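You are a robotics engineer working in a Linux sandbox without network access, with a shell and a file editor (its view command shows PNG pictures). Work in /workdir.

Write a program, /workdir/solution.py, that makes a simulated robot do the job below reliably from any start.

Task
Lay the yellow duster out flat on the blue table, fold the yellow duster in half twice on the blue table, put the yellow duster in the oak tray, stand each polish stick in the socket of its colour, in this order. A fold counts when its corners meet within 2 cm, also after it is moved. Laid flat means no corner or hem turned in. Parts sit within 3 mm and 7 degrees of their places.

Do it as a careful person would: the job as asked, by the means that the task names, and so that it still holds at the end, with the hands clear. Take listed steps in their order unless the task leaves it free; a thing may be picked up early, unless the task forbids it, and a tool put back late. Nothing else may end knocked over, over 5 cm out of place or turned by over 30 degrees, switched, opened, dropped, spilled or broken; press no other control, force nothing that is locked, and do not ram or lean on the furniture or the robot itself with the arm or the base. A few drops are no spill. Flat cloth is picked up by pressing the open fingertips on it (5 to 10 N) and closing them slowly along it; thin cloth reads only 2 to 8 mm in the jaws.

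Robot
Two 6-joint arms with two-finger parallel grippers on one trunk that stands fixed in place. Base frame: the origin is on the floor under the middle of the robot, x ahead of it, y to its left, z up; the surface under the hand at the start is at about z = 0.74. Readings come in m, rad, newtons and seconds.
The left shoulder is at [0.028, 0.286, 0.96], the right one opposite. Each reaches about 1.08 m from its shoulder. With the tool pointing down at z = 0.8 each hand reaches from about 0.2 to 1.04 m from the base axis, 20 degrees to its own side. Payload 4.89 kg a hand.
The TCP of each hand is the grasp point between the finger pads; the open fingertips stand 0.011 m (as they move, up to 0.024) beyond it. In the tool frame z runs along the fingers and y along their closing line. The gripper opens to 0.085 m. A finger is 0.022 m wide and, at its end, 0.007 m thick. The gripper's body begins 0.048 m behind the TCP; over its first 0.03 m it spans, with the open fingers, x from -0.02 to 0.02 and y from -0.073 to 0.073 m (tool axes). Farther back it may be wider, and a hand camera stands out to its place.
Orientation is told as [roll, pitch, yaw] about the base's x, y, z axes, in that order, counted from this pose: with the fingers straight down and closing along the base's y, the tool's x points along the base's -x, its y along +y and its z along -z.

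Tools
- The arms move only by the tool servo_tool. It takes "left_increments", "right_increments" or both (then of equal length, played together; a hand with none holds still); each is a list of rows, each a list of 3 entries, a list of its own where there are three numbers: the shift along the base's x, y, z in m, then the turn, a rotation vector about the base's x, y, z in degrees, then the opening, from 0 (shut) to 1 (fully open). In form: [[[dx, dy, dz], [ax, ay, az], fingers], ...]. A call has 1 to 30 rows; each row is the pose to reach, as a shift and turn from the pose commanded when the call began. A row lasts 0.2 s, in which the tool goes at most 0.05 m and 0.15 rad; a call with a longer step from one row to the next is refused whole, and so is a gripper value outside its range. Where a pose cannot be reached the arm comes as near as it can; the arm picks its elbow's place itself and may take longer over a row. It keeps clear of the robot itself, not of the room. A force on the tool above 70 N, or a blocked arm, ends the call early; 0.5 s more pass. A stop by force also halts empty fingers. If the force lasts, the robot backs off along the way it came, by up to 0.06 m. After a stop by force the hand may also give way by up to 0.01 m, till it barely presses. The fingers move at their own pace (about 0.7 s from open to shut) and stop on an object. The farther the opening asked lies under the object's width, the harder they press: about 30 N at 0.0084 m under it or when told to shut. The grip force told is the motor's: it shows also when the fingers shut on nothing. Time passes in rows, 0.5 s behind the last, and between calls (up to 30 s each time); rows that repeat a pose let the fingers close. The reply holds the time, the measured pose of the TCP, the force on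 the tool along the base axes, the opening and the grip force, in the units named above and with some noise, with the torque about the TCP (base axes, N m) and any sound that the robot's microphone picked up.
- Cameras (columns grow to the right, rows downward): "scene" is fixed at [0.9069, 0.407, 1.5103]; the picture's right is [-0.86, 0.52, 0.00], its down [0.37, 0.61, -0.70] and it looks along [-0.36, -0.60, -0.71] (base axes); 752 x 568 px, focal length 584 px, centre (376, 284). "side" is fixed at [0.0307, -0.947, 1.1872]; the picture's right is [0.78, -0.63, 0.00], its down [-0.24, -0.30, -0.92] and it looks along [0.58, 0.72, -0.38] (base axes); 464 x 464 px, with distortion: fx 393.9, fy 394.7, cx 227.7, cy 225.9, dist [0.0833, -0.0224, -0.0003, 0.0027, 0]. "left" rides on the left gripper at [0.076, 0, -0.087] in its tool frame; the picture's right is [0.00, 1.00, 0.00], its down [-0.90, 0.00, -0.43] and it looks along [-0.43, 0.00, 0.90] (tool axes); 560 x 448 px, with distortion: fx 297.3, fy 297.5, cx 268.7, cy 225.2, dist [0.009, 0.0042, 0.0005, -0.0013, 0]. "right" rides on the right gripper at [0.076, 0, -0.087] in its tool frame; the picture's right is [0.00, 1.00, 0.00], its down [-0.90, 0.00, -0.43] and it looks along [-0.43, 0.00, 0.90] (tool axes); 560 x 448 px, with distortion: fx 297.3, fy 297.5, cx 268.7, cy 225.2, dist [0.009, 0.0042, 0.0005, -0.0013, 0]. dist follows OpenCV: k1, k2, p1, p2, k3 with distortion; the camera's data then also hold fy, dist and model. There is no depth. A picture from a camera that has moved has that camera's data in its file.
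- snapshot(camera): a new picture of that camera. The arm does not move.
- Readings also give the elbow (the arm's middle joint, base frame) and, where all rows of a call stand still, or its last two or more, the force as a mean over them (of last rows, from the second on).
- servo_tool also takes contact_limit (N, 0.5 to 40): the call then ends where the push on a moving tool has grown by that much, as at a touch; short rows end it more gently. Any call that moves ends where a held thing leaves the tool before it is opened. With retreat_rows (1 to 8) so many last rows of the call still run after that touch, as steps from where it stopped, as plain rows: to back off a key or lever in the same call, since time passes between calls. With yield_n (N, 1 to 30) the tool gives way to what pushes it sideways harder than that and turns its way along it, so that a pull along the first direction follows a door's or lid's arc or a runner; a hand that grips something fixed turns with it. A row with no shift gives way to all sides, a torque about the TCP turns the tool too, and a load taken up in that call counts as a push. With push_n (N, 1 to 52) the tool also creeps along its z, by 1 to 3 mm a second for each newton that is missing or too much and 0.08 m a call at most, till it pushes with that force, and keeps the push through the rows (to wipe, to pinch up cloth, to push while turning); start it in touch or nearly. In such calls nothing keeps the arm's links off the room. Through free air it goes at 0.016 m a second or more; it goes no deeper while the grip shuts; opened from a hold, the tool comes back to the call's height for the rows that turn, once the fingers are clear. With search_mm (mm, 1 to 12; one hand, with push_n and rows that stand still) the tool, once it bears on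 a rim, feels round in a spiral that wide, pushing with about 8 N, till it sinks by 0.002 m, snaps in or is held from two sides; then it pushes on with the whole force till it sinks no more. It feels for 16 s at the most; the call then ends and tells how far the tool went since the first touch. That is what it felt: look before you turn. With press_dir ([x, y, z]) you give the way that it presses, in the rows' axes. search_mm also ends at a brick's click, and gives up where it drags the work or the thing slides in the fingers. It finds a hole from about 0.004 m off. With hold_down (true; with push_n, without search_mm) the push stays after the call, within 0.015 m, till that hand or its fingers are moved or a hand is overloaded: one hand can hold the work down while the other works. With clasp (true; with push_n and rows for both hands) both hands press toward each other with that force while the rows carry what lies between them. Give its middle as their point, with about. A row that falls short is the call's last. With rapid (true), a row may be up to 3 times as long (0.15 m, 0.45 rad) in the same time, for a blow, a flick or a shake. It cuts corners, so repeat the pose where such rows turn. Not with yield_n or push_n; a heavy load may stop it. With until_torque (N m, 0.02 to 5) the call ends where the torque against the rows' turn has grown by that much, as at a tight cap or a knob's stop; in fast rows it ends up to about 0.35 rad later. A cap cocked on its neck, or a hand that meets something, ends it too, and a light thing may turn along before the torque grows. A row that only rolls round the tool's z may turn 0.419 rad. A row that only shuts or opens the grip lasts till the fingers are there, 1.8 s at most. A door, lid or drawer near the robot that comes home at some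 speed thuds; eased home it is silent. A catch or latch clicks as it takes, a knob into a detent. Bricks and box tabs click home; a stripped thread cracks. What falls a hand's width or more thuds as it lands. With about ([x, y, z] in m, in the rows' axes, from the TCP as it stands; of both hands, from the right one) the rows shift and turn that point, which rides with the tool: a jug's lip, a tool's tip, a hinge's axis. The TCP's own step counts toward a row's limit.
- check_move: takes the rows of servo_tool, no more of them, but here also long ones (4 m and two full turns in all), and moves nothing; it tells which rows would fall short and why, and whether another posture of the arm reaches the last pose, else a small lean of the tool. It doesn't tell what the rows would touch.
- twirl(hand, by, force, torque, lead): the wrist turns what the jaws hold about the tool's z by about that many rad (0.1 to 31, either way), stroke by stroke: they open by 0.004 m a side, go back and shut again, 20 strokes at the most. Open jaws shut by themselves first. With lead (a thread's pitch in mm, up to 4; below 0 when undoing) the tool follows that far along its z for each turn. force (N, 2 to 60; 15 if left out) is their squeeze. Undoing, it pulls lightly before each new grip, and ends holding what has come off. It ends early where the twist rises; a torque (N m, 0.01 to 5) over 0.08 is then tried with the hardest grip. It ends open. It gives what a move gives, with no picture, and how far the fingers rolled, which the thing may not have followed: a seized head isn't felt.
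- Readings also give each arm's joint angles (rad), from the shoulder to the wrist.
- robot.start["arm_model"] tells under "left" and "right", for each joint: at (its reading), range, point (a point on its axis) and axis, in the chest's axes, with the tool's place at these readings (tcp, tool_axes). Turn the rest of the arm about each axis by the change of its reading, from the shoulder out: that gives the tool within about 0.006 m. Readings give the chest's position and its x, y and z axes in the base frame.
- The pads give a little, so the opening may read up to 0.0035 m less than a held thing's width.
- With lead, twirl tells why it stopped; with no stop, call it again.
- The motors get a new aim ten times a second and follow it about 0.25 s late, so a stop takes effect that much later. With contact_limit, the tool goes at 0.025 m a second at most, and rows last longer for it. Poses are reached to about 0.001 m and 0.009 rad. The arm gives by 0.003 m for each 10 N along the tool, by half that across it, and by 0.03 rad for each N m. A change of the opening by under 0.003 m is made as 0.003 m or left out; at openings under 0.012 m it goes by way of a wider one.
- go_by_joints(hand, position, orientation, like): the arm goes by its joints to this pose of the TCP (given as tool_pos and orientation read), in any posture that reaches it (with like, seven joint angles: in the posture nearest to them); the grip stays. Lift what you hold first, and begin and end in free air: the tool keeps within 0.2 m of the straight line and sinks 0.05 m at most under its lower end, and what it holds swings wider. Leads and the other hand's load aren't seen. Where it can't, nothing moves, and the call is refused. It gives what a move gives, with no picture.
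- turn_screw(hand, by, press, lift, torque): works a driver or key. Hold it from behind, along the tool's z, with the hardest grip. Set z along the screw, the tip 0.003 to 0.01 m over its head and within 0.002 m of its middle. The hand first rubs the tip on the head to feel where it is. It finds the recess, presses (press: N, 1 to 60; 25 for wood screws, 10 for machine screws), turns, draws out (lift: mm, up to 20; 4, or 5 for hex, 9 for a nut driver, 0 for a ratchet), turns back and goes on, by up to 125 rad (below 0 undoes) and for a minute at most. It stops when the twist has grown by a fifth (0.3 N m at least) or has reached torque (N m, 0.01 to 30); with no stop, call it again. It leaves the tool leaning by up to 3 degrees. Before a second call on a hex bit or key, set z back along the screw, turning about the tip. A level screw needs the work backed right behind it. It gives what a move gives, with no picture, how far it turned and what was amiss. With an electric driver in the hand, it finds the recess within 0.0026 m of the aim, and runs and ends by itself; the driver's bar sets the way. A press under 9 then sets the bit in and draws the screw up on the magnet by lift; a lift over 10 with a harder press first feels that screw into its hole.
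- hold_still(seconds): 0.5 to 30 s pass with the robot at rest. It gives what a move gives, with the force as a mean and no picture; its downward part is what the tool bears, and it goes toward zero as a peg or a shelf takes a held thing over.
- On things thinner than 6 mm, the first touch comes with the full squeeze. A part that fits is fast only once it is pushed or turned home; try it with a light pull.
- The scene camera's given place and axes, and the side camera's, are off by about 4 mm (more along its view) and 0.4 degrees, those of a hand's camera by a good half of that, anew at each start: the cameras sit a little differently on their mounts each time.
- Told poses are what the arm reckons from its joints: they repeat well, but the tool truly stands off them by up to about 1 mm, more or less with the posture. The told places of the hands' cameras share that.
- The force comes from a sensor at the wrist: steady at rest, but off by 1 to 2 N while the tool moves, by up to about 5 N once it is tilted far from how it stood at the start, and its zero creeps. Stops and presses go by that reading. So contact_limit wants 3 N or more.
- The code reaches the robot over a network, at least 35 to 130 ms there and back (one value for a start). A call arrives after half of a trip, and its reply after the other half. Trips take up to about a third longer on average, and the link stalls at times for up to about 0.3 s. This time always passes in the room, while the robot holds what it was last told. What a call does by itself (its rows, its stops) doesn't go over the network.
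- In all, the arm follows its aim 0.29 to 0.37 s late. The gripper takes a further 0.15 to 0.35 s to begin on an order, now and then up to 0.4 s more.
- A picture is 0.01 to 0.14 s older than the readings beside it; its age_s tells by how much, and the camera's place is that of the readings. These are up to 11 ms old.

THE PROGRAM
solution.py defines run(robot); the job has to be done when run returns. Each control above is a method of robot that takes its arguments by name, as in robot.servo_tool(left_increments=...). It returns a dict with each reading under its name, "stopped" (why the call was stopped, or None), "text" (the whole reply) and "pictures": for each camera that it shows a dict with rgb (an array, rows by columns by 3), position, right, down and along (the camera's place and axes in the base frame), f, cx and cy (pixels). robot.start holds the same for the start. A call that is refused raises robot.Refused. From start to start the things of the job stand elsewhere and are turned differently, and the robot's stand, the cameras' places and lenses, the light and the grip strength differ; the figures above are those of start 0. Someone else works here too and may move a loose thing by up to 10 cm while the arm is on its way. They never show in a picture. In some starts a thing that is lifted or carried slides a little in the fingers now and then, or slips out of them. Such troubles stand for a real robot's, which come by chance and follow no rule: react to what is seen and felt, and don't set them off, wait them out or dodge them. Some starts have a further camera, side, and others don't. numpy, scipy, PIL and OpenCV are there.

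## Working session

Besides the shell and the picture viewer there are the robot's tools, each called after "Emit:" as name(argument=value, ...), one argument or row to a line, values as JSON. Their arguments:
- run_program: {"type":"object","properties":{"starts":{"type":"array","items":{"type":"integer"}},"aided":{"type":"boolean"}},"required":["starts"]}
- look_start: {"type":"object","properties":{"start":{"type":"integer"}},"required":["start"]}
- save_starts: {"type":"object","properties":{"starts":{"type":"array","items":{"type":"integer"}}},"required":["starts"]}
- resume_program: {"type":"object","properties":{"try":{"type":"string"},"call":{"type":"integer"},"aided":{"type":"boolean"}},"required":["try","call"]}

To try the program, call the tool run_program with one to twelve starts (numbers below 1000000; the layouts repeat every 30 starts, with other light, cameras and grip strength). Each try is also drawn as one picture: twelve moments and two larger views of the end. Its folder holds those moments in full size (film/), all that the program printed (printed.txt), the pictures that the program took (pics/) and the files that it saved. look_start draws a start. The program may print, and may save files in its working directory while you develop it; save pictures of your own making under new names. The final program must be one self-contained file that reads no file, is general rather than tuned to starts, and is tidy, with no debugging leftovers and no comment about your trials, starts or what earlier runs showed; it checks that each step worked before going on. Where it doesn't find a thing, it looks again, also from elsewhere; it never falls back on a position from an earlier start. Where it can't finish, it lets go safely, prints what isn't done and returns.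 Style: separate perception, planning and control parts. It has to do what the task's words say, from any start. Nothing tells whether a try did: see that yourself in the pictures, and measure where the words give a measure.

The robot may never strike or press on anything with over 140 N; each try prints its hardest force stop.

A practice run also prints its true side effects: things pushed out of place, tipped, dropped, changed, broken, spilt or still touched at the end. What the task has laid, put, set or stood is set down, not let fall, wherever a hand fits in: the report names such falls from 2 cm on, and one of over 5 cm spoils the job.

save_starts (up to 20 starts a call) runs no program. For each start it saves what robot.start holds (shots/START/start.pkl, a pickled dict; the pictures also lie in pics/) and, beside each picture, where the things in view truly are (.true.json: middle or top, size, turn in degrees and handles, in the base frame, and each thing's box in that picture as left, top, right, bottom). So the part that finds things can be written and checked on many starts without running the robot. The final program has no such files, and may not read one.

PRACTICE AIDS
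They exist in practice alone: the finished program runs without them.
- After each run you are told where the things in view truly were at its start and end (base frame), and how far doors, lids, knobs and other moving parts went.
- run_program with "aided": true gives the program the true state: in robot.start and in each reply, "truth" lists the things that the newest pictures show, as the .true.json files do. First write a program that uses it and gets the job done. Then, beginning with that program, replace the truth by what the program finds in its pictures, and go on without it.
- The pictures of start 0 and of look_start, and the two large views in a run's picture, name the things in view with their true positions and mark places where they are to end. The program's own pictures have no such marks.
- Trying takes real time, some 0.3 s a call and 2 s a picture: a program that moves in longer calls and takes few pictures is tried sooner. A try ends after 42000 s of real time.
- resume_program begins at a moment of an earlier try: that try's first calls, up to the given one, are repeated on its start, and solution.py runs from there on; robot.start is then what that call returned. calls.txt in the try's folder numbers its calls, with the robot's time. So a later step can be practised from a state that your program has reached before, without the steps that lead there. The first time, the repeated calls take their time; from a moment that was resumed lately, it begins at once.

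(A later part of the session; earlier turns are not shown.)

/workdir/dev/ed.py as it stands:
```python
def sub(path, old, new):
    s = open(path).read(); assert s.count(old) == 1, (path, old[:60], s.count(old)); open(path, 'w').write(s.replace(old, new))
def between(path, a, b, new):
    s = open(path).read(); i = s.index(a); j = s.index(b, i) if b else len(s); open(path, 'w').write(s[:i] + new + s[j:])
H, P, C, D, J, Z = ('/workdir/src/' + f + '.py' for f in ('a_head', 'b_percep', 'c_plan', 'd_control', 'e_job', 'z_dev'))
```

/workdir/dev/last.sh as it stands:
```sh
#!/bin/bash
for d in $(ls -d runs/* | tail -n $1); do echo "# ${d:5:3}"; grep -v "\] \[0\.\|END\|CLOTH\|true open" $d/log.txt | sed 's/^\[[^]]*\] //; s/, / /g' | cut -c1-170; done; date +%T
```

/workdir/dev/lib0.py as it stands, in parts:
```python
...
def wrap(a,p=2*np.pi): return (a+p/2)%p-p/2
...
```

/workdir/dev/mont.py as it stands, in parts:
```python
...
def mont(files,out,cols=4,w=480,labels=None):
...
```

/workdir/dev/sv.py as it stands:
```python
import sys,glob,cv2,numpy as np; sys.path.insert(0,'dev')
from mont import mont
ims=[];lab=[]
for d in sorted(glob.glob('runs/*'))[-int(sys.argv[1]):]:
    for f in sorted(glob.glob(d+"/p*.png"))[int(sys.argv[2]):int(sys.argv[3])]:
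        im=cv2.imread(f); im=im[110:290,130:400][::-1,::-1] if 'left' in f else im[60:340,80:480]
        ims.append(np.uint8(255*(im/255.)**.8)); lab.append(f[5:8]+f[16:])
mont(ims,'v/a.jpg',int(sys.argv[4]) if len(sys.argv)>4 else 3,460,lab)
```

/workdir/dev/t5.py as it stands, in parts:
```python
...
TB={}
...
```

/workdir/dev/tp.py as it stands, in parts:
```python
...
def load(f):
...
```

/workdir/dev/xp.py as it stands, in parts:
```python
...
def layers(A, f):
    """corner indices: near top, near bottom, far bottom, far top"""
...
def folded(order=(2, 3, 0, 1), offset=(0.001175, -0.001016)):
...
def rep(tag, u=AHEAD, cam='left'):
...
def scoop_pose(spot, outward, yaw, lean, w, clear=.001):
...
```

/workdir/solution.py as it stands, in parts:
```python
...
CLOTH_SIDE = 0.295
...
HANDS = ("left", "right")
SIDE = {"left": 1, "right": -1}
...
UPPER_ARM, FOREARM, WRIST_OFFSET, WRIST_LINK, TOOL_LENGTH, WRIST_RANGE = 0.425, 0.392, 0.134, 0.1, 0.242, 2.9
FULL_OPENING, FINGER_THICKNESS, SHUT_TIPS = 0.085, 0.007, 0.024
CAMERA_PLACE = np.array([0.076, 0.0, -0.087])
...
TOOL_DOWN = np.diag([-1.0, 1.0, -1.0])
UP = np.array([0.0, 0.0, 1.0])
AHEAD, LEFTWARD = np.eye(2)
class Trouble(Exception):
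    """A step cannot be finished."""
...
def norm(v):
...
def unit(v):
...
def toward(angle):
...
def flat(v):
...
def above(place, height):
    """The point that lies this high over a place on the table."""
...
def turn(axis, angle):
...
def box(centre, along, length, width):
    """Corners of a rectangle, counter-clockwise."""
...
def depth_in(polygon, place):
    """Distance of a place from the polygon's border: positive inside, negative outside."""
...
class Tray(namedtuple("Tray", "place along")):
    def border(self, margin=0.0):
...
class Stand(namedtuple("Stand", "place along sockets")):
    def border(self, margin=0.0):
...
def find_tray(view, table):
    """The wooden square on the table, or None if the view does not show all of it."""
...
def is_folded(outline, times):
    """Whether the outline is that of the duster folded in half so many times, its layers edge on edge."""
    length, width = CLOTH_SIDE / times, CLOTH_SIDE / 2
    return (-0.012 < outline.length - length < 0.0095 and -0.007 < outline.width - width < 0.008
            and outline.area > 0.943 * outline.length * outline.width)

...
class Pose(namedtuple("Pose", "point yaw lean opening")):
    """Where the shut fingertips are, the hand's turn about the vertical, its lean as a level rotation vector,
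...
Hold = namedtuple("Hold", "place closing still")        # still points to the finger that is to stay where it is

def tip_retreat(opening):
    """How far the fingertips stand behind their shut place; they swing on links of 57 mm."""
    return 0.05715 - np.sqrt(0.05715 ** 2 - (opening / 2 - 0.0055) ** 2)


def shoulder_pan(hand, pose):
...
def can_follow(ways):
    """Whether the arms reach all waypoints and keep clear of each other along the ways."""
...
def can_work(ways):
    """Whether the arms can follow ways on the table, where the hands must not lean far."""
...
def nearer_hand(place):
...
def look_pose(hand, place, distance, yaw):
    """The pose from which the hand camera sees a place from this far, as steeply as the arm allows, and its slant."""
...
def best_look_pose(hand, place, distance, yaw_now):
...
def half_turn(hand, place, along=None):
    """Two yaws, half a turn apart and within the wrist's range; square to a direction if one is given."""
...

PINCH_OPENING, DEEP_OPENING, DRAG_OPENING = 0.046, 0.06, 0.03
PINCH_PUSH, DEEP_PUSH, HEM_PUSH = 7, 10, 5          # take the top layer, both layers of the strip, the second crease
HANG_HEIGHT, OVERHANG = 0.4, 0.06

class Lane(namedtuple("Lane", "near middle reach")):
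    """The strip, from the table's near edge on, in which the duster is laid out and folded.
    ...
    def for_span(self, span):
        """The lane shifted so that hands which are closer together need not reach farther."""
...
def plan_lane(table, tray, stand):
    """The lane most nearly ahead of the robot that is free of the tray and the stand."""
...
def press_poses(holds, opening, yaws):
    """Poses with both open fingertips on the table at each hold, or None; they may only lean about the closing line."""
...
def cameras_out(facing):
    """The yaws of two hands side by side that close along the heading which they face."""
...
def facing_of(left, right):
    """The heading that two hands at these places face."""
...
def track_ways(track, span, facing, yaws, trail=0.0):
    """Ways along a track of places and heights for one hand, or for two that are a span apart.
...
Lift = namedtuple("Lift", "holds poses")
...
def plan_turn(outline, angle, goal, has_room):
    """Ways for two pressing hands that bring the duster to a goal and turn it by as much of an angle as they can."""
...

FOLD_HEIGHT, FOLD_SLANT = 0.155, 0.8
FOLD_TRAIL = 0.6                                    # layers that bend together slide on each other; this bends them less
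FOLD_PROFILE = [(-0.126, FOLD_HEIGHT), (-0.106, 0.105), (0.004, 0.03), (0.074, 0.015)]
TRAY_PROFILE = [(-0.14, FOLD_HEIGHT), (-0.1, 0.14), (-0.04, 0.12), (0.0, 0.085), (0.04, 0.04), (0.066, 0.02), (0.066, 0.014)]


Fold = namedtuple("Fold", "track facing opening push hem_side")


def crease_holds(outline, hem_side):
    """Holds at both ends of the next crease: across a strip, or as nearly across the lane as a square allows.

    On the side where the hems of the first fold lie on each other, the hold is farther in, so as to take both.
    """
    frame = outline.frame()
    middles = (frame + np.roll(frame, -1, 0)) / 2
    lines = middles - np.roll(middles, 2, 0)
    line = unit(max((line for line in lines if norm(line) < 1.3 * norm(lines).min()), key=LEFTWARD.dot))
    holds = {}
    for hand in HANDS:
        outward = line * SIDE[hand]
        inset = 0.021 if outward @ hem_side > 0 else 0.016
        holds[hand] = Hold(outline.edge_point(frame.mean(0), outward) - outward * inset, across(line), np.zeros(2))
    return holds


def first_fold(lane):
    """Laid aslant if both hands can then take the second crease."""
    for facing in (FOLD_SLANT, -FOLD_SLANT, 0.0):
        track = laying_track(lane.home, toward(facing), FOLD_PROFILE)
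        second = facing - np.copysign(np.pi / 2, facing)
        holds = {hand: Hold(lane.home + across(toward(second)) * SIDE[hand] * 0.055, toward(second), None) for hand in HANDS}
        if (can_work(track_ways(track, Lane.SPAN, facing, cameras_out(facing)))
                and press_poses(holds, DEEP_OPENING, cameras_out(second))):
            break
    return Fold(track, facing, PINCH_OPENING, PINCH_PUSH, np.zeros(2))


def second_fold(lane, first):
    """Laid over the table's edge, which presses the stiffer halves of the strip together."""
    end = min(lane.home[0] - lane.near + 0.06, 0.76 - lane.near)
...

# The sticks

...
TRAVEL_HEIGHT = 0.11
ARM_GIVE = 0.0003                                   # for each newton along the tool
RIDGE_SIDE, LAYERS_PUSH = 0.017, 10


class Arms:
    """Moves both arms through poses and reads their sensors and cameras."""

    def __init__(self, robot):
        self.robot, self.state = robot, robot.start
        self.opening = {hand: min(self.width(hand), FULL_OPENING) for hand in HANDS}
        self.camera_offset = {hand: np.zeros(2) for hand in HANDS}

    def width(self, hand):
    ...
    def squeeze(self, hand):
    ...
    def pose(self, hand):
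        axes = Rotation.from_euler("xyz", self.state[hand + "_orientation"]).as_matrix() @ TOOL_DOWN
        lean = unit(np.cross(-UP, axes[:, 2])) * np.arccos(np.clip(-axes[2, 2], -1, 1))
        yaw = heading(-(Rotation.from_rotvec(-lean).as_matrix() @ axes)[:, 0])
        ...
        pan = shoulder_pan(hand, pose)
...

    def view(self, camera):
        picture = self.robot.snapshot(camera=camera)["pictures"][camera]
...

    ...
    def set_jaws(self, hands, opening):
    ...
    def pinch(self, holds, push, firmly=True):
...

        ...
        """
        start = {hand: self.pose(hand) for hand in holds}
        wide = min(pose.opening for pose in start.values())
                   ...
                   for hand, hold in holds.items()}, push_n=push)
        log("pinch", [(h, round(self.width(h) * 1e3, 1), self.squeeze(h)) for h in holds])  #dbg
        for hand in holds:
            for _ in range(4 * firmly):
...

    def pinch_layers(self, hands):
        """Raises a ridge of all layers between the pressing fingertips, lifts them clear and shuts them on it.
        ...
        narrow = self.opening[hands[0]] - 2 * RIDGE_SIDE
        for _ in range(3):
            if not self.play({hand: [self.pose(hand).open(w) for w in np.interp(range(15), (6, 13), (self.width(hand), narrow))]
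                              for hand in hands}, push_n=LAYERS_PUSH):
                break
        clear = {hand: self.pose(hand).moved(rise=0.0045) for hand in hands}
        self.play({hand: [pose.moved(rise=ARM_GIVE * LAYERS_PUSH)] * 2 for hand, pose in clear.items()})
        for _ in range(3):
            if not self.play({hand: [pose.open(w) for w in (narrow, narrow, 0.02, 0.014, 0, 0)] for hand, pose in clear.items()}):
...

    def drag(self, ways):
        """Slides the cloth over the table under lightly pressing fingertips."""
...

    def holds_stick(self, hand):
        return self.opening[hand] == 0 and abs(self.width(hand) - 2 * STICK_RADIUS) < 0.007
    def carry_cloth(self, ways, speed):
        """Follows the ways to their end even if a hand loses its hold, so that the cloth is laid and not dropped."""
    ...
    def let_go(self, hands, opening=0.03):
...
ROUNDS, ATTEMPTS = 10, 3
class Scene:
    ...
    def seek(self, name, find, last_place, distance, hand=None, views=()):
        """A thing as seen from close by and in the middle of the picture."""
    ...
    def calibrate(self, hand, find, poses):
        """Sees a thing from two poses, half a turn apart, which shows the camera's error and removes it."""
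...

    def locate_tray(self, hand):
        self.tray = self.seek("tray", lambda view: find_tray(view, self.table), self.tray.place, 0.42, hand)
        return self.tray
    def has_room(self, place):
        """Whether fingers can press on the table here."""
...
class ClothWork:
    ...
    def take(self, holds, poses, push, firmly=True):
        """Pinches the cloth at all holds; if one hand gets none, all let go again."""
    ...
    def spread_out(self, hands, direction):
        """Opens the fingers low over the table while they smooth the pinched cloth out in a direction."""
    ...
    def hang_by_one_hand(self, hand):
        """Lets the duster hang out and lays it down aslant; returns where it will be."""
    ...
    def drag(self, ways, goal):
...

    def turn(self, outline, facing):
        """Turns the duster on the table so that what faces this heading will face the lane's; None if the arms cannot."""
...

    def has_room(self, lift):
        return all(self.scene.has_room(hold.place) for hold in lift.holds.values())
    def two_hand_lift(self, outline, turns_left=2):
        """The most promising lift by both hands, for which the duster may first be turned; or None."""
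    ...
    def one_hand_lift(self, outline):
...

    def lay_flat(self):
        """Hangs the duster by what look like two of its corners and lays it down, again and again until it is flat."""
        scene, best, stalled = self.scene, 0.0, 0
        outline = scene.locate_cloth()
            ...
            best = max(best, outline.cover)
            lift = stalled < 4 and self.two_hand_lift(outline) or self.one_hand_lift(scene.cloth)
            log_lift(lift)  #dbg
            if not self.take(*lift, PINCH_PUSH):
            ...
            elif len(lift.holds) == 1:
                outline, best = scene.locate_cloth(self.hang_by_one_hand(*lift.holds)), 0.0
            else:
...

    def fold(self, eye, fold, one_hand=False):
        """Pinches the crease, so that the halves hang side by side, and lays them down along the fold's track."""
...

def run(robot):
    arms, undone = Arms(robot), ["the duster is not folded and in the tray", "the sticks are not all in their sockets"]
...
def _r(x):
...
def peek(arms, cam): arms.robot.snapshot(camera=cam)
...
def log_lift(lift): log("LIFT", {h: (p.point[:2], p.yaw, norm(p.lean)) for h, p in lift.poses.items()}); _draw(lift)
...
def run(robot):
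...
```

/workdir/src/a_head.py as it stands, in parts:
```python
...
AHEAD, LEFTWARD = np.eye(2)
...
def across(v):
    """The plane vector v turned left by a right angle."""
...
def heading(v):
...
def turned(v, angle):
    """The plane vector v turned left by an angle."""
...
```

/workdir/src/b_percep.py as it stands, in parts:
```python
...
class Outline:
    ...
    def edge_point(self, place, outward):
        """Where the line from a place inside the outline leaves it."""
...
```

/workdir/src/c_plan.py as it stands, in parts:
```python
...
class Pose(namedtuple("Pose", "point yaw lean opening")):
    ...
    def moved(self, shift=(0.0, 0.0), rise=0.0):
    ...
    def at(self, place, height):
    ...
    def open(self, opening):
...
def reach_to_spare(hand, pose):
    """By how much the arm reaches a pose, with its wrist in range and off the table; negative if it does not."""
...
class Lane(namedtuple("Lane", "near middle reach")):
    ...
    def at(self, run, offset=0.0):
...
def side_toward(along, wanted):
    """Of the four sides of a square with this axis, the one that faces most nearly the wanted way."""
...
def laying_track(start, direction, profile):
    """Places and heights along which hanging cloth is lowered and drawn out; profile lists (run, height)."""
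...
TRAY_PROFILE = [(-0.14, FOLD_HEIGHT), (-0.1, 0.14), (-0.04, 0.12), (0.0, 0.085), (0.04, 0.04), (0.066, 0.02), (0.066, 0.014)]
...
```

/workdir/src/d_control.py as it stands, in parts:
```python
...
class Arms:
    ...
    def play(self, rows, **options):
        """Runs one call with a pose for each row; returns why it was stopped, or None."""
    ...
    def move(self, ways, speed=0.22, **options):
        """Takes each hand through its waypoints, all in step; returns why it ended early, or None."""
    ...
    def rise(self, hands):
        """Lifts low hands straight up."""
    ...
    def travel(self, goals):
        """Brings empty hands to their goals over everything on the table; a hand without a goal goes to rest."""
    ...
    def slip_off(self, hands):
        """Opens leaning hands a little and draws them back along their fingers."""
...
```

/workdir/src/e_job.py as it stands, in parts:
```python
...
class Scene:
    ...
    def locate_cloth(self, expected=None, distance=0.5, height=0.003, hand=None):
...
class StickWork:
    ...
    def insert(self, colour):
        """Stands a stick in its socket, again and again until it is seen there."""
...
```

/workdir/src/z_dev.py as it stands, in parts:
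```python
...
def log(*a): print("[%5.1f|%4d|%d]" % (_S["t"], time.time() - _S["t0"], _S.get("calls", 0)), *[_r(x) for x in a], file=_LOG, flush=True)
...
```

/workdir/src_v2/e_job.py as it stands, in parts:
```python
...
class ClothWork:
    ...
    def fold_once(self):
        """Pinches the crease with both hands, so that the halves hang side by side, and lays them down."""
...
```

Emit:
resume_program(
  try="050_start26",
  call=175,
  aided=true,
)

```text
start 26: the program ran to its end; ended at 448 s after 23 calls; force stops 0; side effects: none; picture: runs/057_start26/film.png
truly, at the start (base frame, m): yellow duster middle [0.529, 0.141, 0.762], its own corners [[0.578, 0.195, 0.741], [0.581, 0.065, 0.741], [0.497, 0.146, 0.799], [0.495, 0.211, 0.741]], 28% lying open; blue table top [0.748, -0.155, 0.74], turned -90.0 degrees; duster tray top [0.561, -0.339, 0.745], turned -97.0 degrees; red polish stick middle [0.69, -0.042, 0.77], turned -3.0 degrees; white polish stick middle [0.805, 0.134, 0.77], turned 132.0 degrees; green polish stick middle [0.972, -0.088, 0.77], turned 178.0 degrees; blue polish stick middle [0.76, 0.004, 0.77], turned 15.0 degrees; oak tray middle [0.561, -0.339, 0.754], turned -97.0 degrees
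truly, at the end (base frame, m): yellow duster middle [0.539, -0.343, 0.751], its own corners [[0.467, -0.283, 0.756], [0.493, -0.292, 0.746], [0.47, -0.282, 0.774], [0.47, -0.278, 0.756]], 26% lying open; blue table top [0.748, -0.155, 0.74], turned -90.0 degrees; duster tray top [0.561, -0.339, 0.745], turned -97.0 degrees; red polish stick middle [0.941, -0.305, 0.77], turned -3.0 degrees; white polish stick middle [0.518, 0.335, 0.77], turned 132.0 degrees; green polish stick middle [0.601, -0.525, 0.77], turned 178.0 degrees; blue polish stick middle [0.859, -0.305, 0.77], turned 15.0 degrees; oak tray middle [0.561, -0.339, 0.754], turned -97.0 degrees; polish stick stand middle [0.738, -0.445, 0.754], turned -90.0 degrees
```

```bash
cd /workdir && dev/last.sh 1 | head -12; python3 dev/sv.py 1 2 7 3
```

```text
# 057
EXP ROLL=.48; stow5(lean=.78)
table x [5 -3 3 6] y [-4 3 -4 2] z [7 3 3 1] top 19 g11
reach 0.026
out w30.4 sq0 x [5 -3 3 6] y [-4 3 -4 2] z [7 3 3 1] top 19 g11
f [1.8 0.7 0.6]
in w30.4 sq0 x [5 -4 3 6] y [-4 3 -4 2] z [7 3 3 1] top 19 g12
shut w3.5 sq36 x [4 -4 3 6] y [-4 3 -4 2] z [7 3 3 1] top 19 g11
hang w3.5 sq35 x [-12 -4 4 12] y [-13 -3 2 19] z [73 59 58 63] top 209 g42
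tray w85.3 sq0 x [1 -3 3 8] y [2 1 -1 26] z [34 16 16 6] top 34 g37
22:01:22
```

View /workdir/v/a.jpg

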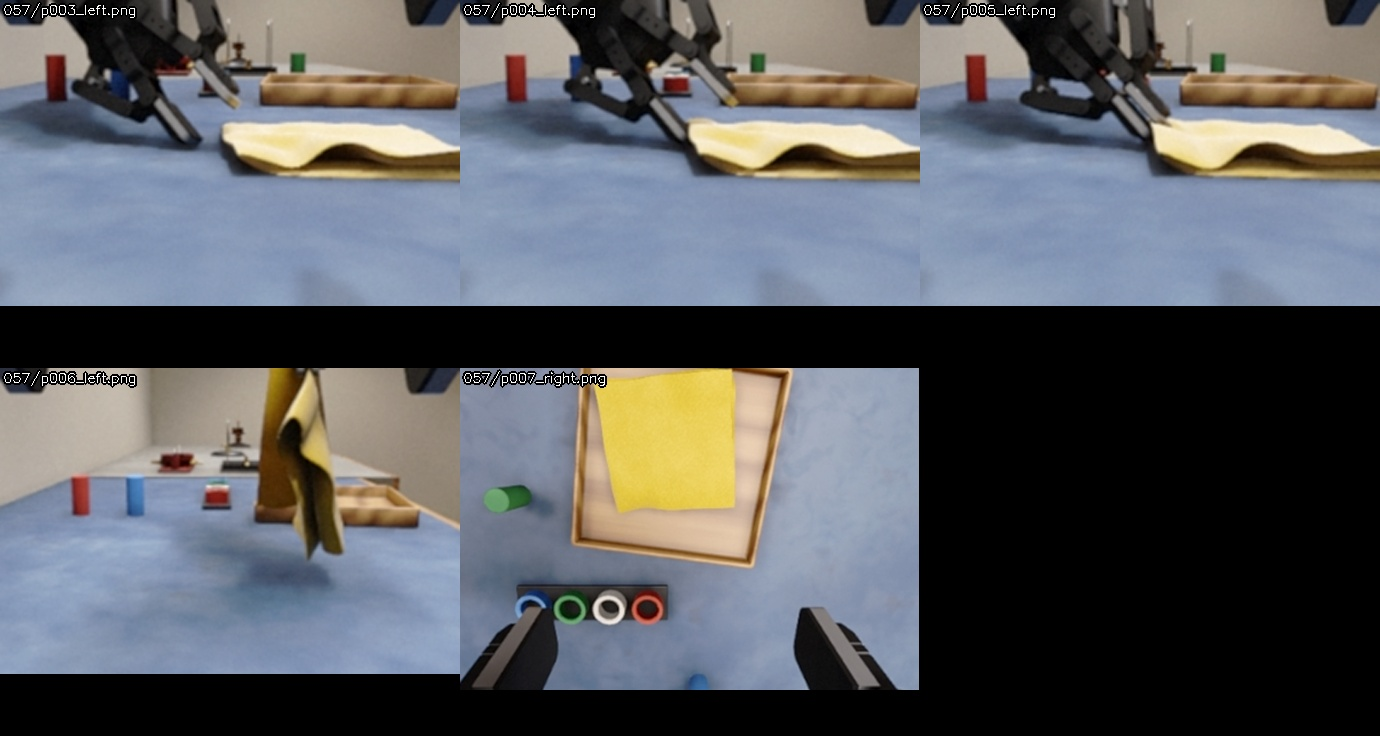

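```bash
cd /workdir && cat >> dev/xp.py <<'EOF'
def stow6(inset=.072, depth=.011, opening=.03, lean=.8, clear=.001, trail=.3, profile=None):
    hand = 'right'; o = folded(); outward = side_toward(o.along, AHEAD); side = across(outward)
    direction = side_toward(scene.tray.along, scene.tray.place - cw.lane.home); angle = wrap(heading(direction) - heading(outward))
    edge = o.edge_point(o.place + outward * .06, side); yaw = heading(outward) + np.pi / 2
    spot = o.edge_point(edge - side * inset - outward * .03, outward) - outward * depth
    p = scoop_pose(spot, outward, yaw, lean, opening, clear); log('reach', reach_to_spare(hand, p))
    arms.travel({hand: p.moved(outward * .025, .035)})
    arms.move({hand: [p.moved(outward * .025)]}, .05); arms.move({hand: [p]}, .03)
    ws = list(np.arange(opening - .005, .0135, -.005)) + [0, 0, 0]
    arms.play({hand: [scoop_pose(spot, outward, yaw, lean, max(v, .01), clear).open(w) for v, w in zip([opening] + ws, ws)]}); rep('shut', cam='scene')
    P = lambda place, h, a, th: scoop_pose(place, turned(outward, a), yaw + a, th, 0).at(place, h)
    arms.move({hand: [P(spot - outward * .06, .17, 0, 0)]}, .08); rep('hang', cam='scene')
    track = laying_track(scene.tray.place, direction, profile or TRAY_PROFILE)
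    arms.move({hand: [P(*track[0], angle, 0)]}, .15); rep('swung', direction, cam='scene')
    arms.move({hand: [P(*t, angle, trail) for t in track[1:]]}, .08); rep('laid', direction, cam='scene'); arms.slip_off([hand]); arms.rise([hand])
    scene.locate_cloth(scene.tray.place, 0.42, 0.012, hand); rep('tray', direction, 'right')
EOF
printf "ROLL=.48; stow6(lean=.78)" > dev/queue.txt
```

```text
(no output)
```

Emit:
resume_program(
  try="050_start26",
  call=175,
  aided=true,
)

```text
start 26: the program ran to its end; ended at 439 s after 22 calls; force stops 0; side effects: none; picture: runs/058_start26/film.png
truly, at the start (base frame, m): yellow duster middle [0.529, 0.141, 0.762], its own corners [[0.578, 0.195, 0.741], [0.581, 0.065, 0.741], [0.497, 0.146, 0.799], [0.495, 0.211, 0.741]], 28% lying open; blue table top [0.748, -0.155, 0.74], turned -90.0 degrees; duster tray top [0.561, -0.339, 0.745], turned -97.0 degrees; red polish stick middle [0.69, -0.042, 0.77], turned -3.0 degrees; white polish stick middle [0.805, 0.134, 0.77], turned 132.0 degrees; green polish stick middle [0.972, -0.088, 0.77], turned 178.0 degrees; blue polish stick middle [0.76, 0.004, 0.77], turned 15.0 degrees; oak tray middle [0.561, -0.339, 0.754], turned -97.0 degrees
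truly, at the end (base frame, m): yellow duster middle [0.554, -0.34, 0.749], its own corners [[0.492, -0.265, 0.747], [0.491, -0.268, 0.746], [0.488, -0.268, 0.752], [0.495, -0.261, 0.748]], 26% lying open; blue table top [0.748, -0.155, 0.74], turned -90.0 degrees; duster tray top [0.561, -0.339, 0.745], turned -97.0 degrees; red polish stick middle [0.941, -0.305, 0.77], turned -3.0 degrees; white polish stick middle [0.518, 0.335, 0.77], turned 132.0 degrees; green polish stick middle [0.601, -0.525, 0.77], turned 178.0 degrees; blue polish stick middle [0.859, -0.305, 0.77], turned 15.0 degrees; oak tray middle [0.561, -0.339, 0.754], turned -97.0 degrees; polish stick stand middle [0.738, -0.445, 0.754], turned -90.0 degrees
```

```bash
cd /workdir && dev/last.sh 1 | head -12; cat > dev/sc.py <<'EOF'
import sys,glob,cv2,json,numpy as np; sys.path.insert(0,'dev')
from mont import mont
ims=[];lab=[]
for d in sorted(glob.glob('runs/*'))[-int(sys.argv[1]):]:
    for f in sorted(glob.glob(d+"/p*.png"))[int(sys.argv[2]):int(sys.argv[3]) or None]:
        im=cv2.imread(f); t=[t for t in json.load(open(f[:-3]+'json'))['truth'] or [] if t['name']=='yellow duster']
        if not t: continue
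        b=[v for k,v in t[0].items() if 'box' in k][0]; b=b if isinstance(b,list) else list(b.values())[0]
        r=int(max(b[2]-b[0],b[3]-b[1])*.75); x,y=int(b[0]+b[2])//2,int(b[1]+b[3])//2
        ims.append(cv2.getRectSubPix(im,(2*r,2*r),(x,y))); lab.append(f[5:8]+f[16:])
mont(ims,'v/a.jpg',int(sys.argv[4]) if len(sys.argv)>4 else 5,280,lab)
EOF
python3 dev/sc.py 1 2 7
```

```text
# 058
EXP ROLL=.48; stow6(lean=.78)
table x [5 -3 3 6] y [-4 3 -4 2] z [7 3 3 1] top 19 g11
reach 0.026
shut w6.1 sq4 x [4 -4 3 5] y [-4 3 -4 2] z [7 3 3 1] top 19 g11
hang w3.5 sq35 x [-24 -7 8 15] y [-5 1 -1 5] z [35 27 30 32] top 179 g40
swung w3.5 sq36 x [-26 -7 7 16] y [-2 2 -2 -1] z [21 11 13 17] top 164 g42
laid w3.5 sq35 x [6 -2 2 5] y [-5 1 -1 -2] z [12 8 7 6] top 32 g10
tray w85.3 sq0 x [6 -2 2 5] y [-5 1 -1 -2] z [12 8 7 6] top 22 g10
22:03:23Traceback (most recent call last):
  File "/workdir/dev/sc.py", line 8, in <module>
    b=[v for k,v in t[0].items() if 'box' in k][0]; b=b if isinstance(b,list) else list(b.values())[0]
      ~~~~~~~~~~~~~~~~~~~~~~~~~~~~~~~~~~~~~~~~~^^^
IndexError: list index out of range
```

View /workdir/v/a.jpg

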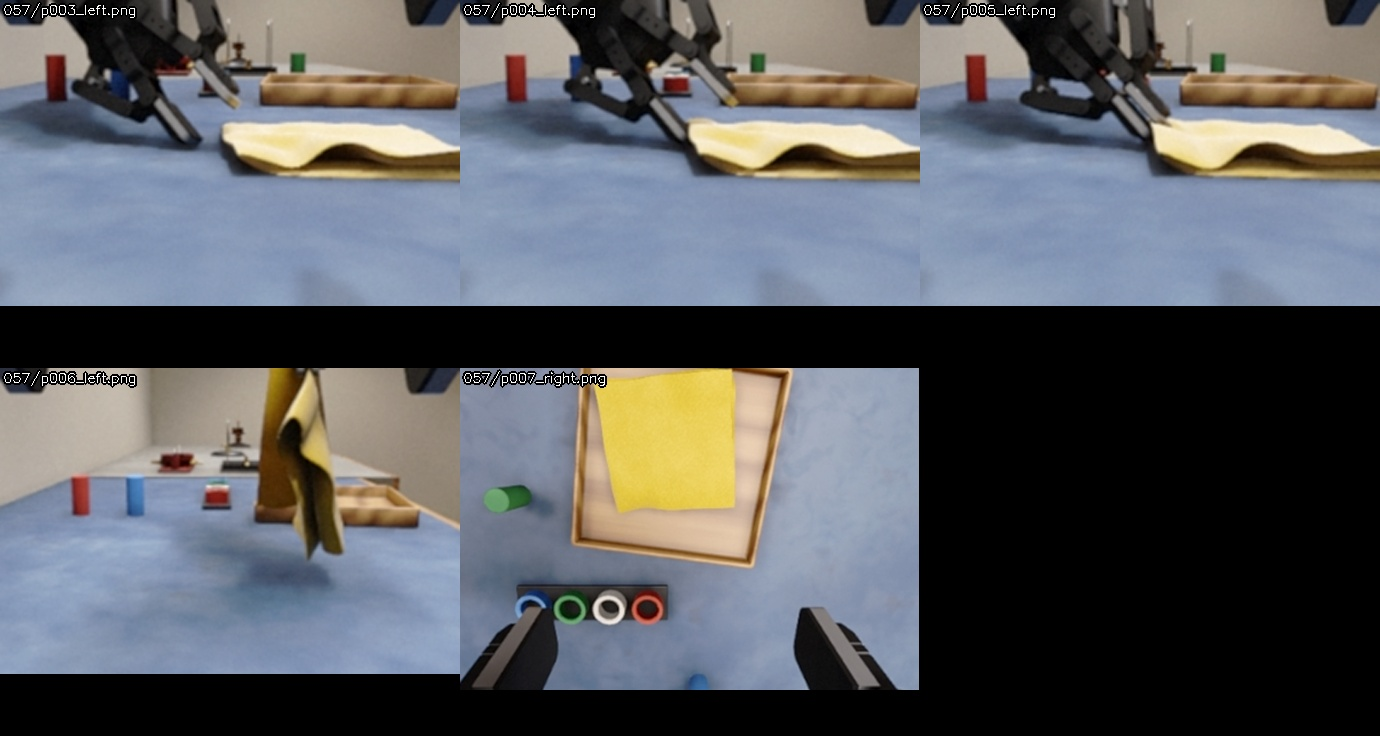

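```bash
cd /workdir && cp -r src src_v4
cat > /tmp/e.py <<'EOF'
import sys; sys.path.insert(0,'/workdir/dev')
from ed import *
sub(C,'''def tip_retreat(opening):''','''def pose_with_axes(point, axes, opening, yaw_near):
    lean = unit(np.cross(-UP, axes[:, 2])) * np.arccos(np.clip(-axes[2, 2], -1, 1))
    yaw = heading(-(Rotation.from_rotvec(-lean).as_matrix() @ axes)[:, 0])
    return Pose(point, yaw_near + wrap(yaw - yaw_near), lean[:2], opening)


def tip_retreat(opening):''')
sub(C,'''PINCH_OPENING, DEEP_OPENING, DRAG_OPENING = 0.046, 0.06, 0.03
PINCH_PUSH, DEEP_PUSH, HEM_PUSH = 7, 10, 5          # take the top layer, both layers of the strip, the second crease
''','''PINCH_OPENING, DEEP_OPENING, CREASE_OPENING, DRAG_OPENING = 0.046, 0.056, 0.036, 0.03
PINCH_PUSH, DEEP_PUSH, CREASE_PUSH = 7, 10, 5       # take the top layer, both layers of the strip, the second crease
''')
between(C,'FOLD_HEIGHT, FOLD_SLANT =','# The sticks','''FOLD_HEIGHT, FOLD_SLANT = 0.155, 0.8
FOLD_TRAIL = 0.6                                    # layers that bend together slide on each other; this bends them less
FOLD_PROFILE = [(-0.126, FOLD_HEIGHT), (-0.106, 0.105), (0.004, 0.03), (0.074, 0.015)]
EDGE_PROFILE = [(0.05, 0.2), (-0.075, 0.2), (-0.075, 0.04), (0, 0.02), (0.205, 0.009)]
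TRAY_PROFILE = [(-0.21, 0.27), (-0.14, 0.23), (-0.14, FOLD_HEIGHT), (-0.1, 0.14), (-0.04, 0.12), (0.0, 0.085),
                (0.04, 0.04), (0.066, 0.02), (0.066, 0.014)]
CLAMP_GAP, CLAMP_HEIGHT, TENT_HEIGHT = 0.065, 0.012, 0.03
SCOOP_TRAIL, SCOOP_OPENING, SCOOP_DEPTH, TRAY_TRAIL = 0.8, 0.03, 0.014, 0.3


def next_crease(outline):
    """The middle of the next crease and its direction: across a strip, or as nearly leftward as a square allows."""
    frame = outline.frame()
    middles = (frame + np.roll(frame, -1, 0)) / 2
    lines = middles - np.roll(middles, 2, 0)
    return frame.mean(0), unit(max((line for line in lines if norm(line) < 1.3 * norm(lines).min()), key=LEFTWARD.dot))


def first_fold_holds(outline):
    middle, line = next_crease(outline)
    return {hand: Hold(outline.edge_point(middle, line * SIDE[hand]) - line * SIDE[hand] * 0.016, across(line), np.zeros(2))
            for hand in HANDS}


def first_fold_facing(lane):
    """The strip is laid aslant if it can be, so that the hands are side by side at the second crease."""
    for facing in (FOLD_SLANT, 0.0):
        track = laying_track(lane.home, toward(facing), FOLD_PROFILE)
        if can_work(track_ways(track, Lane.SPAN, facing, cameras_out(facing))):
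            break
    return facing


class Clamp(namedtuple("Clamp", "hand offset roll")):
    """A hand's hold on a crease: this far to the left of its middle, and leaning along it, to the left, by roll.

    The roll stays the same while the crease is carried, or the pads would twist the layers.
    """

    def pose(self, place, height, facing, trail=0.0):
        ahead, yaw = toward(facing), cameras_out(facing)[self.hand]
        axes = turn(flat(across(ahead)), trail) @ turn(flat(-ahead), self.roll) @ turn(UP, yaw) @ TOOL_DOWN
        return pose_with_axes(above(place + across(ahead) * self.offset, height), axes, 0, yaw)

    def swing(self, start, end):
        """The way between two sets of place, height and facing, all at the height of the end."""
        return [self.pose(start[0] + (end[0] - start[0]) * share, end[1], start[2] + (end[2] - start[2]) * share)
                for share in (0, 1 / 3, 2 / 3, 1)]

    def scoop_pose(self, place, facing, opening):
        """The pose, leaning out over a crease, in which the lower fingertip is at a place and just off the table."""
        pose = self.pose(place, 0.001 + FINGER_THICKNESS * np.sin(SCOOP_TRAIL), facing, SCOOP_TRAIL)
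        upward = pose.axes[:, 1] * np.sign(pose.axes[2, 1])
        point = pose.point + tip_retreat(opening) * pose.axes[:, 2] + upward * max(opening, 0.01) / 2
        return pose._replace(point=point, opening=opening).moved(rise=FINGER_WIDTH / 2 * abs(pose.axes[2, 0]))


SecondFold = namedtuple("SecondFold", "poses ways place")


def plan_second_fold(outline, lane):
    """Poses at the strip's middle, ways that lay it over the table's edge, and where it will lie; or None.

    The left hand is at the first crease, where a pinch takes both layers. The edge presses the halves together.
    """
    middle, line = next_crease(outline)
    facing, lane = heading(-across(line)), lane.for_span(CLAMP_GAP)
    if facing < -1.2:
        return None
    offset = norm(outline.edge_point(middle, line) - middle) - 0.021
    track = laying_track(lane.at(0), AHEAD, EDGE_PROFILE)
    for roll in (0.3, 0.4, 0.5, 0.6):
        clamps = [Clamp("left", offset, 0.15), Clamp("right", offset - CLAMP_GAP, -roll)]
        poses = {clamp.hand: clamp.pose(middle, 0, facing).open(DEEP_OPENING) for clamp in clamps}
        ways = {clamp.hand: [clamp.pose(middle, TENT_HEIGHT + 0.01, facing), *clamp.swing((middle, 0, facing), (*track[0], 0)),
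                             *(clamp.pose(*step, 0) for step in track[1:])] for clamp in clamps}
        if can_follow({hand: [poses[hand], *ways[hand]] for hand in HANDS}):
            return SecondFold(poses, ways, track[-1][0] - AHEAD * CLOTH_SIDE / 5)
    return None


def tray_way(clamp, tray, source):
    """The way on which a hanging crease is brought from a place and drawn into the tray over its nearest rim."""
    direction = side_toward(tray.along, tray.place - source)
    return [clamp.pose(place, height, heading(direction), TRAY_TRAIL * (height < FOLD_HEIGHT))
            for place, height in laying_track(tray.place, direction, TRAY_PROFILE)]


Scoop = namedtuple("Scoop", "clamp approach closing lifted")


def plan_scoop(outline, tray):
    """How a hand gets one finger under the raised second crease and shuts the other square onto it; or None.

    A fingertip that moved along the top layer would drag it off the others.
    """
    outward = side_toward(outline.along, AHEAD)
    place, facing = outline.edge_point(outline.place, outward) - outward * SCOOP_DEPTH, heading(outward)
    for roll, hand in product(sorted(np.arange(-0.7, 0.71, 0.1), key=abs), HANDS):
        clamp = Clamp(hand, 0, roll)
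        closing = [clamp.scoop_pose(place, facing, opening) for opening in (SCOOP_OPENING, 0.025, 0.02, 0.015, 0)]
        scoop = Scoop(clamp, closing[0].moved(outward * 0.028), closing, clamp.pose(place - outward * 0.06, 0.2, facing))
        if can_follow({hand: [scoop.approach, scoop.lifted, *tray_way(clamp, tray, outline.place)]}):
            return scoop
    return None


def crease_corner_hold(outline):
    """The hold across the second crease at the duster's centre, where its layers cannot slide on each other."""
    outward = side_toward(outline.along, AHEAD)
    corner = outline.edge_point(outline.place + outward * 0.04, across(outward)) - across(outward) * 0.018
    return Hold(outline.edge_point(corner, outward) - outward * 0.004, outward, -outward)


''')
sub(H,'FULL_OPENING, FINGER_THICKNESS, SHUT_TIPS = 0.085, 0.007, 0.024','FULL_OPENING, FINGER_WIDTH, FINGER_THICKNESS, SHUT_TIPS = 0.085, 0.022, 0.007, 0.024')
sub(D,'''ARM_GIVE = 0.0003                                   # for each newton along the tool
RIDGE_SIDE, LAYERS_PUSH = 0.017, 10
''','')
between(D,'''        lean = unit(np.cross(-UP''','''    def view(''','''        pose = pose_with_axes(self.state[hand + "_tool_pos"] + SHUT_TIPS * axes[:, 2], axes, self.opening[hand], 0)
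        return pose_with_axes(pose.point, axes, pose.opening, shoulder_pan(hand, pose))

''')
between(D,'''        start = {hand: self.pose(hand) for hand in holds}''','''        log("pinch", [(h, round(self.width(h) * 1e3, 1), self.squeeze(h)) for''','''        for _ in range(3):
            wide = min(self.opening[hand] or self.width(hand) for hand in holds)
            openings = [wide] * 8 + closing_steps(wide)
            if not self.play({hand: [self.pose(hand).moved(hold.still * (wide - w) / 2).open(w) for w in openings]
                              for hand, hold in holds.items()}, push_n=push):
                break
''')
between(D,'    def pinch_layers','    def drag(','''    def clamp(self, hand):
        """Shuts the fingers slowly on cloth that stands between them; False unless they get all four layers."""
        for _ in range(3):
            if not self.play({hand: [self.pose(hand).open(w) for w in closing_steps(self.width(hand))]}):
                break
        log("clamp", round(self.width(hand) * 1e3, 1), self.squeeze(hand))  #dbg
        return self.holds_four_layers(hand)

    def scoop(self, hand, approach, closing):
        """Slides the lower finger along the table and shuts the upper one onto it; the jaws lag a row behind the arm."""
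        if (self.travel({hand: approach.moved(rise=0.02)}) or self.move({hand: [approach]}, contact_limit=8)
                and self.pose(hand).point[2] > approach.point[2] + 0.003):
            return False
        self.move({hand: closing[:1]}, 0.03)
        log("under", self.state[hand + "_ft_force"])  #dbg
        if self.play({hand: [pose.open(later.opening) for pose, later in zip(closing, closing[1:])] + closing[-1:] * 2}):
            self.set_jaws([hand], 0)
        log("scoop", round(self.width(hand) * 1e3, 1), self.squeeze(hand))  #dbg
        return self.holds_four_layers(hand)

''')
sub(D,'''class Arms:''','''def closing_steps(opening):
    """Openings row by row; the last 14 mm are one step, since the jaws take small ones there by way of a wider one."""
    return list(np.arange(opening - 0.006, 0.0135, -0.006)) + [0, 0]


class Arms:''')
sub(D,'''    def holds_stick(''','''    def holds_four_layers(self, hand):
        return self.opening[hand] == 0 and self.width(hand) > 0.0029

    def holds_stick(''')
between(J,'    def fold(self, eye','def run(robot):','''    def fold_once(self, eye):
        """Pinches both ends of the crease, so that the halves hang side by side, and lays them down on each other."""
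        facing = first_fold_facing(self.lane)
        track, yaws = laying_track(self.lane.home, toward(facing), FOLD_PROFILE), cameras_out(facing)
        for _ in range(4):
            outline = self.scene.locate_cloth(hand=eye)
            holds = first_fold_holds(outline)
            lies = facing_of(holds["left"].place, holds["right"].place)
            lift = Lift(holds, press_poses(holds, PINCH_OPENING, cameras_out(lies)))
            log_lift(Lift(holds, lift.poses or {}))  #dbg
            if lift.poses is None or not self.has_room(lift):
                self.turn(outline, lies)
            elif self.take(*lift, PINCH_PUSH):
                span = self.span()
                self.swing(*track[0], facing, yaws)
                self.arms.carry_cloth(track_ways(track, span, facing, yaws, FOLD_TRAIL), 0.08)
                self.arms.slip_off(HANDS)
                break
        return is_folded(self.scene.locate_cloth(self.lane.home, 0.42, 0.006, eye), 1)

    def take_strip(self, poses):
        """The left hand pinches a ridge and raises it like a tent, and the right one shuts on that without pressing."""
        arms, left = self.arms, poses["left"]
        if not self.take({"left": Hold(left.point[:2], left.closing, np.zeros(2))}, {"left": left}, DEEP_PUSH):
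            return False
        right = poses["right"].open(0.05).moved(rise=CLAMP_HEIGHT)
        arms.move({"right": [right.moved(rise=0.11), right.moved(rise=0.06)]})
        for height in (TENT_HEIGHT, TENT_HEIGHT + 0.015):
            arms.move({"right": [arms.pose("right").open(right.opening)], "left": [left.open(0).moved(rise=height)]}, 0.05)
            arms.move({"right": [right]}, 0.05)
            peek(arms, "right")  #dbg
            if arms.clamp("right"):
                break
        peek(arms, "right")  #dbg
        return True

    def fold_again(self, eye):
        """Lifts the strip by its middle and lays its halves on each other; the new crease is left standing up."""
        for _ in range(4):
            outline = self.scene.locate_cloth(hand=eye)
            fold = plan_second_fold(outline, self.lane)
            log("fold2", fold and [norm(p.lean) for p in fold.poses.values()])  #dbg
            if fold is None or not all(self.scene.has_room(pose.point[:2]) for pose in fold.poses.values()):
                first_crease = side_toward(outline.along, toward(first_fold_facing(self.lane)))
                self.turn(outline, heading(-across(first_crease)), self.lane.for_span(0.14).home)
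            elif self.take_strip(fold.poses):
                self.arms.carry_cloth({hand: way[:1] for hand, way in fold.ways.items()}, 0.05)
                self.arms.carry_cloth({hand: way[1:] for hand, way in fold.ways.items()}, 0.09)
                log("held", [(round(self.arms.width(h) * 1e3, 1), self.arms.squeeze(h)) for h in HANDS])  #dbg
                self.arms.let_go(HANDS)
                return is_folded(self.scene.locate_cloth(fold.place, 0.33, 0.006, eye), 2)
        return False

    def fold_twice(self):
        scene, cloth = self.scene, self.scene.cloth
        eye = nearer_hand(cloth.place)
        scene.calibrate(eye, scene.cloth_in, [look_pose(eye, cloth.place, 0.5, yaw)[0]
                                              for yaw in half_turn(eye, cloth.place, cloth.along)])
        return self.fold_once(eye) and self.fold_again(eye)

    def raise_crease(self, outline):
        """Pinches the second crease up at one end; it stays raised when it is let go."""
        hold = crease_corner_hold(outline)
        hand = nearer_hand(hold.place)
        poses = press_poses({hand: hold}, CREASE_OPENING, cameras_out(0))
        if poses and self.take({hand: hold}, poses, CREASE_PUSH, firmly=False):
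            self.spread_out([hand], hold.closing)

    def put_in_tray(self):
        """Takes the folded duster by its second crease and draws it into the tray over the rim."""
        arms, scene = self.arms, self.scene
        for _ in range(4):
            tray, outline = scene.locate_tray(), scene.locate_cloth(None, 0.33, 0.006)
            scoop = is_folded(outline, 2) and plan_scoop(outline, tray)
            log("scoop plan", scoop and scoop.clamp)  #dbg
            if not scoop:
                return False
            hand = scoop.clamp.hand
            arms.travel({"right": best_look_pose("right", outline.place - 0.05, 0.19, 0)}); peek(arms, "right")  #dbg
            if arms.scoop(hand, scoop.approach, scoop.closing):
                arms.carry_cloth({hand: [scoop.lifted, tray_way(scoop.clamp, tray, outline.place)[0]]}, 0.09)
                seen = find_tray(arms.view(hand), scene.table)
                log("tray seen", seen and (seen.place - tray.place) * 1000)  #dbg
                if seen and norm(seen.place - tray.place) > 0.015:
                    tray = seen
                arms.carry_cloth({hand: tray_way(scoop.clamp, tray, outline.place)}, 0.08)
                log("laid", round(arms.width(hand) * 1e3, 1), arms.squeeze(hand))  #dbg
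                arms.slip_off([hand])
                outline = scene.locate_cloth(tray.place, 0.33, 0.011, hand)
                return is_folded(outline, 2) and all(depth_in(tray.border(), point) > 0.004 for point in outline.points)
            arms.slip_off([hand])
            self.raise_crease(scene.locate_cloth(None, 0.33, 0.006))
        return False

    def finish(self):
        """Lays out, folds and stows the duster; if a fold or the stowing goes wrong it starts afresh."""
        for attempt in range(ATTEMPTS):
            self.lay_flat(folded=attempt > 0)
            log("FLAT")  #dbg
            if self.fold_twice() and self.put_in_tray():
                return
            log("AGAIN")  #dbg
        raise Trouble("a fold did not come out true")


''')
sub(J,'''    def lay_flat(self):
        """Hangs the duster by what look like two of its corners and lays it down, again and again until it is flat."""
''','''    def lay_flat(self, folded):
        """Hangs the duster by what look like two of its corners and lays it down, again and again until it is flat.

        One that is folded small, or gets no flatter, is hung from one hand.
        """
''')
sub(J,'''            lift = stalled < 4 and self.two_hand_lift(outline) or self.one_hand_lift(scene.cloth)
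''','''            by_one_hand = stalled >= 4 or folded and outline.cover < 0.35
            lift = not by_one_hand and self.two_hand_lift(outline) or self.one_hand_lift(scene.cloth)
''')
sub(J,'''                outline, best = scene.locate_cloth(self.hang_by_one_hand(*lift.holds)), 0.0''','''                outline, best, folded = scene.locate_cloth(self.hang_by_one_hand(*lift.holds)), 0.0, False''')
sub(J,'''    def locate_tray(self, hand):
        self.tray = self.seek("tray", lambda view: find_tray(view, self.table), self.tray.place, 0.42, hand)''','''    def locate_tray(self):
        self.tray = self.seek("tray", lambda view: find_tray(view, self.table), self.tray.place, 0.42)''')
between(J,'    def turn(self, outline, facing):','    def has_room(self, lift)','''    def turn(self, outline, facing, goal=None):
        """Turns the duster on the table so that what faces this heading will face the lane's; None if the arms cannot."""
        goal = self.lane.home if goal is None else goal
        ways = plan_turn(outline, wrap(self.lane.facing - facing), goal, self.scene.has_room)
        if ways: log("turn", -facing, [ways["left"][k].yaw for k in (0, -1)])  #dbg
        return ways and self.drag(ways, goal)

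''')
sub(P,'''    return (-0.012 < outline.length - length < 0.0095 and -0.007 < outline.width - width < 0.008
            and outline.area > 0.943 * outline.length * outline.width)''','''    return (-0.012 < outline.length - length < 0.011 and -0.012 < outline.width - width < 0.008
            and outline.area > 0.93 * outline.length * outline.width)''')
EOF
python3 /tmp/e.py && python3 dev/build.py dev && head -20 dev/t5.py && grep -h CLOTH runs/058*/log.txt | cut -c1-90; cat > dev/t13.py <<'EOF'
import sys; sys.path.insert(0,'/workdir/dev')
from t5 import *
from solution import _r
class Fake(Outline):
    def __init__(s,c,along,l,w):
        b=box(c,along,l,w); s.points=np.vstack([np.linspace(p,q,int(norm(p-q)/.002),endpoint=False) for p,q in zip(b,np.roll(b,-1,0))]); s.place=c; s.along=along; s.b=b
    def frame(s): return s.b
    def depth(s,p): return np.array([depth_in(s.b,q) for q in np.atleast_2d(p)])
for n in range(30):
    tb=TB[n]; table=box(tb,AHEAD,.68,1.21); TT={}
    for f in glob.glob('shots/%d/pics/*.true.json'%n): TT.update({t['name']:t for t in json.load(open(f))['things']})
    tray=Tray(np.array(TT['oak tray']['centre'][:2]),toward(np.radians(TT['oak tray']['yaw']))); stand=Stand(tb+[-.01,-.29],LEFTWARD,{})
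    lane=plan_lane(table,tray,stand); f=first_fold_facing(lane); o=Fake(lane.home,across(toward(f)),.3,.15); s=plan_second_fold(o,lane); t=''
    if not s:
        g=lane.for_span(.14).home; w=plan_turn(o,wrap(lane.facing-f+np.pi/2),g,lambda p:True); a=w and w['left'][-1].yaw-w['left'][0].yaw; t='turn %s'%_r(a)
        o=Fake(g,across(toward(f+(a or 0))),.3,.15); s=plan_second_fold(o,lane); t+=' gap %.3f'%min(-depth_in(tray.border(),p) for p in o.points)
    sc=s and plan_scoop(Fake(s.place,AHEAD,.15,.15),tray)
    print(n,t,s and _r(norm(s.poses['right'].lean)),sc and (sc.clamp.hand[0],round(float(sc.clamp.roll),1)),end=' | ')
EOF
python3 dev/t13.py
```

```text
2001 lines
import sys,glob,json,time,pickle; sys.path.insert(0,'/workdir'); sys.path.insert(0,'/workdir/dev')
from solution import *
from solution import _r
from t2 import load
TB={}
for n in range(30):
    for f in glob.glob('shots/%d/pics/*.true.json'%n):
        for t in json.load(open(f))['things']:
            if t['name']=='blue table': TB[n]=np.array(t['top'][:2])
def start_of(d): return int(d.split('start')[1])
if __name__=='__main__':
  for d in sorted(glob.glob('runs/02[48]_start*')):
    n=start_of(d); fs=sorted(glob.glob('shots/%d/pics/*.png'%n)); first=[load(f) for f in fs[:3]]; vs=[load(f) for f in sorted(glob.glob(d+'/p00[1-4]*.png'))]
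    tb=TB[n%30]; tr=np.array([tb-[.34,.605],tb+[.34,.605]])
    print(d[5:],[np.int32((find_table(v)[[0,2]]-tr).ravel()*1e3).tolist() for v in (first,first[:2]+vs)])
[411.5|   4|3] CLOTH pic1 cover 0.25 rect 155 x 150 fill 0.93 whole 1 sides [140, 149, 139
[438.9|  80|20] CLOTH pic7 cover 0.24 rect 150 x 147 fill 0.95 whole 1 sides [140, 145, 13
0  0.3 ('r', -0.0) | 1  0.3 ('r', -0.0) | 2 turn 0.971 gap 0.043 0.5 ('l', -0.7) | 3  0.3 ('r', -0.0) | 4  0.3 ('r', -0.0) | 5  0.3 ('r', -0.0) | 6  0.3 ('r', -0.0) | 7  0.3 ('r', -0.0) | 8  0.3 ('r', -0.0) | 9 turn 0.771 gap 0.179 None None | 10  0.3 ('r', -0.7) | 11  0.3 ('r', -0.0) | 12  0.3 ('r', -0.0) | 13  0.3 ('r', -0.0) | 14  0.3 ('r', -0.3) | 15  0.3 ('l', -0.1) | 16  0.3 ('r', -0.5) | 17  0.3 ('r', -0.0) | 18  0.3 ('r', -0.3) | 19  0.3 ('r', -0.0) | 20  0.3 ('r', -0.0) | 21  0.3 ('r', -0.0) | 22  0.3 ('r', -0.0) | 23  0.3 ('r', -0.1) | 24  0.3 ('r', -0.0) | 25  0.3 ('r', -0.0) | 26  0.3 ('r', -0.1) | 27  0.3 ('r', -0.0) | 28  0.3 ('r', -0.6) | 29  0.3 ('r', -0.0) | 
```

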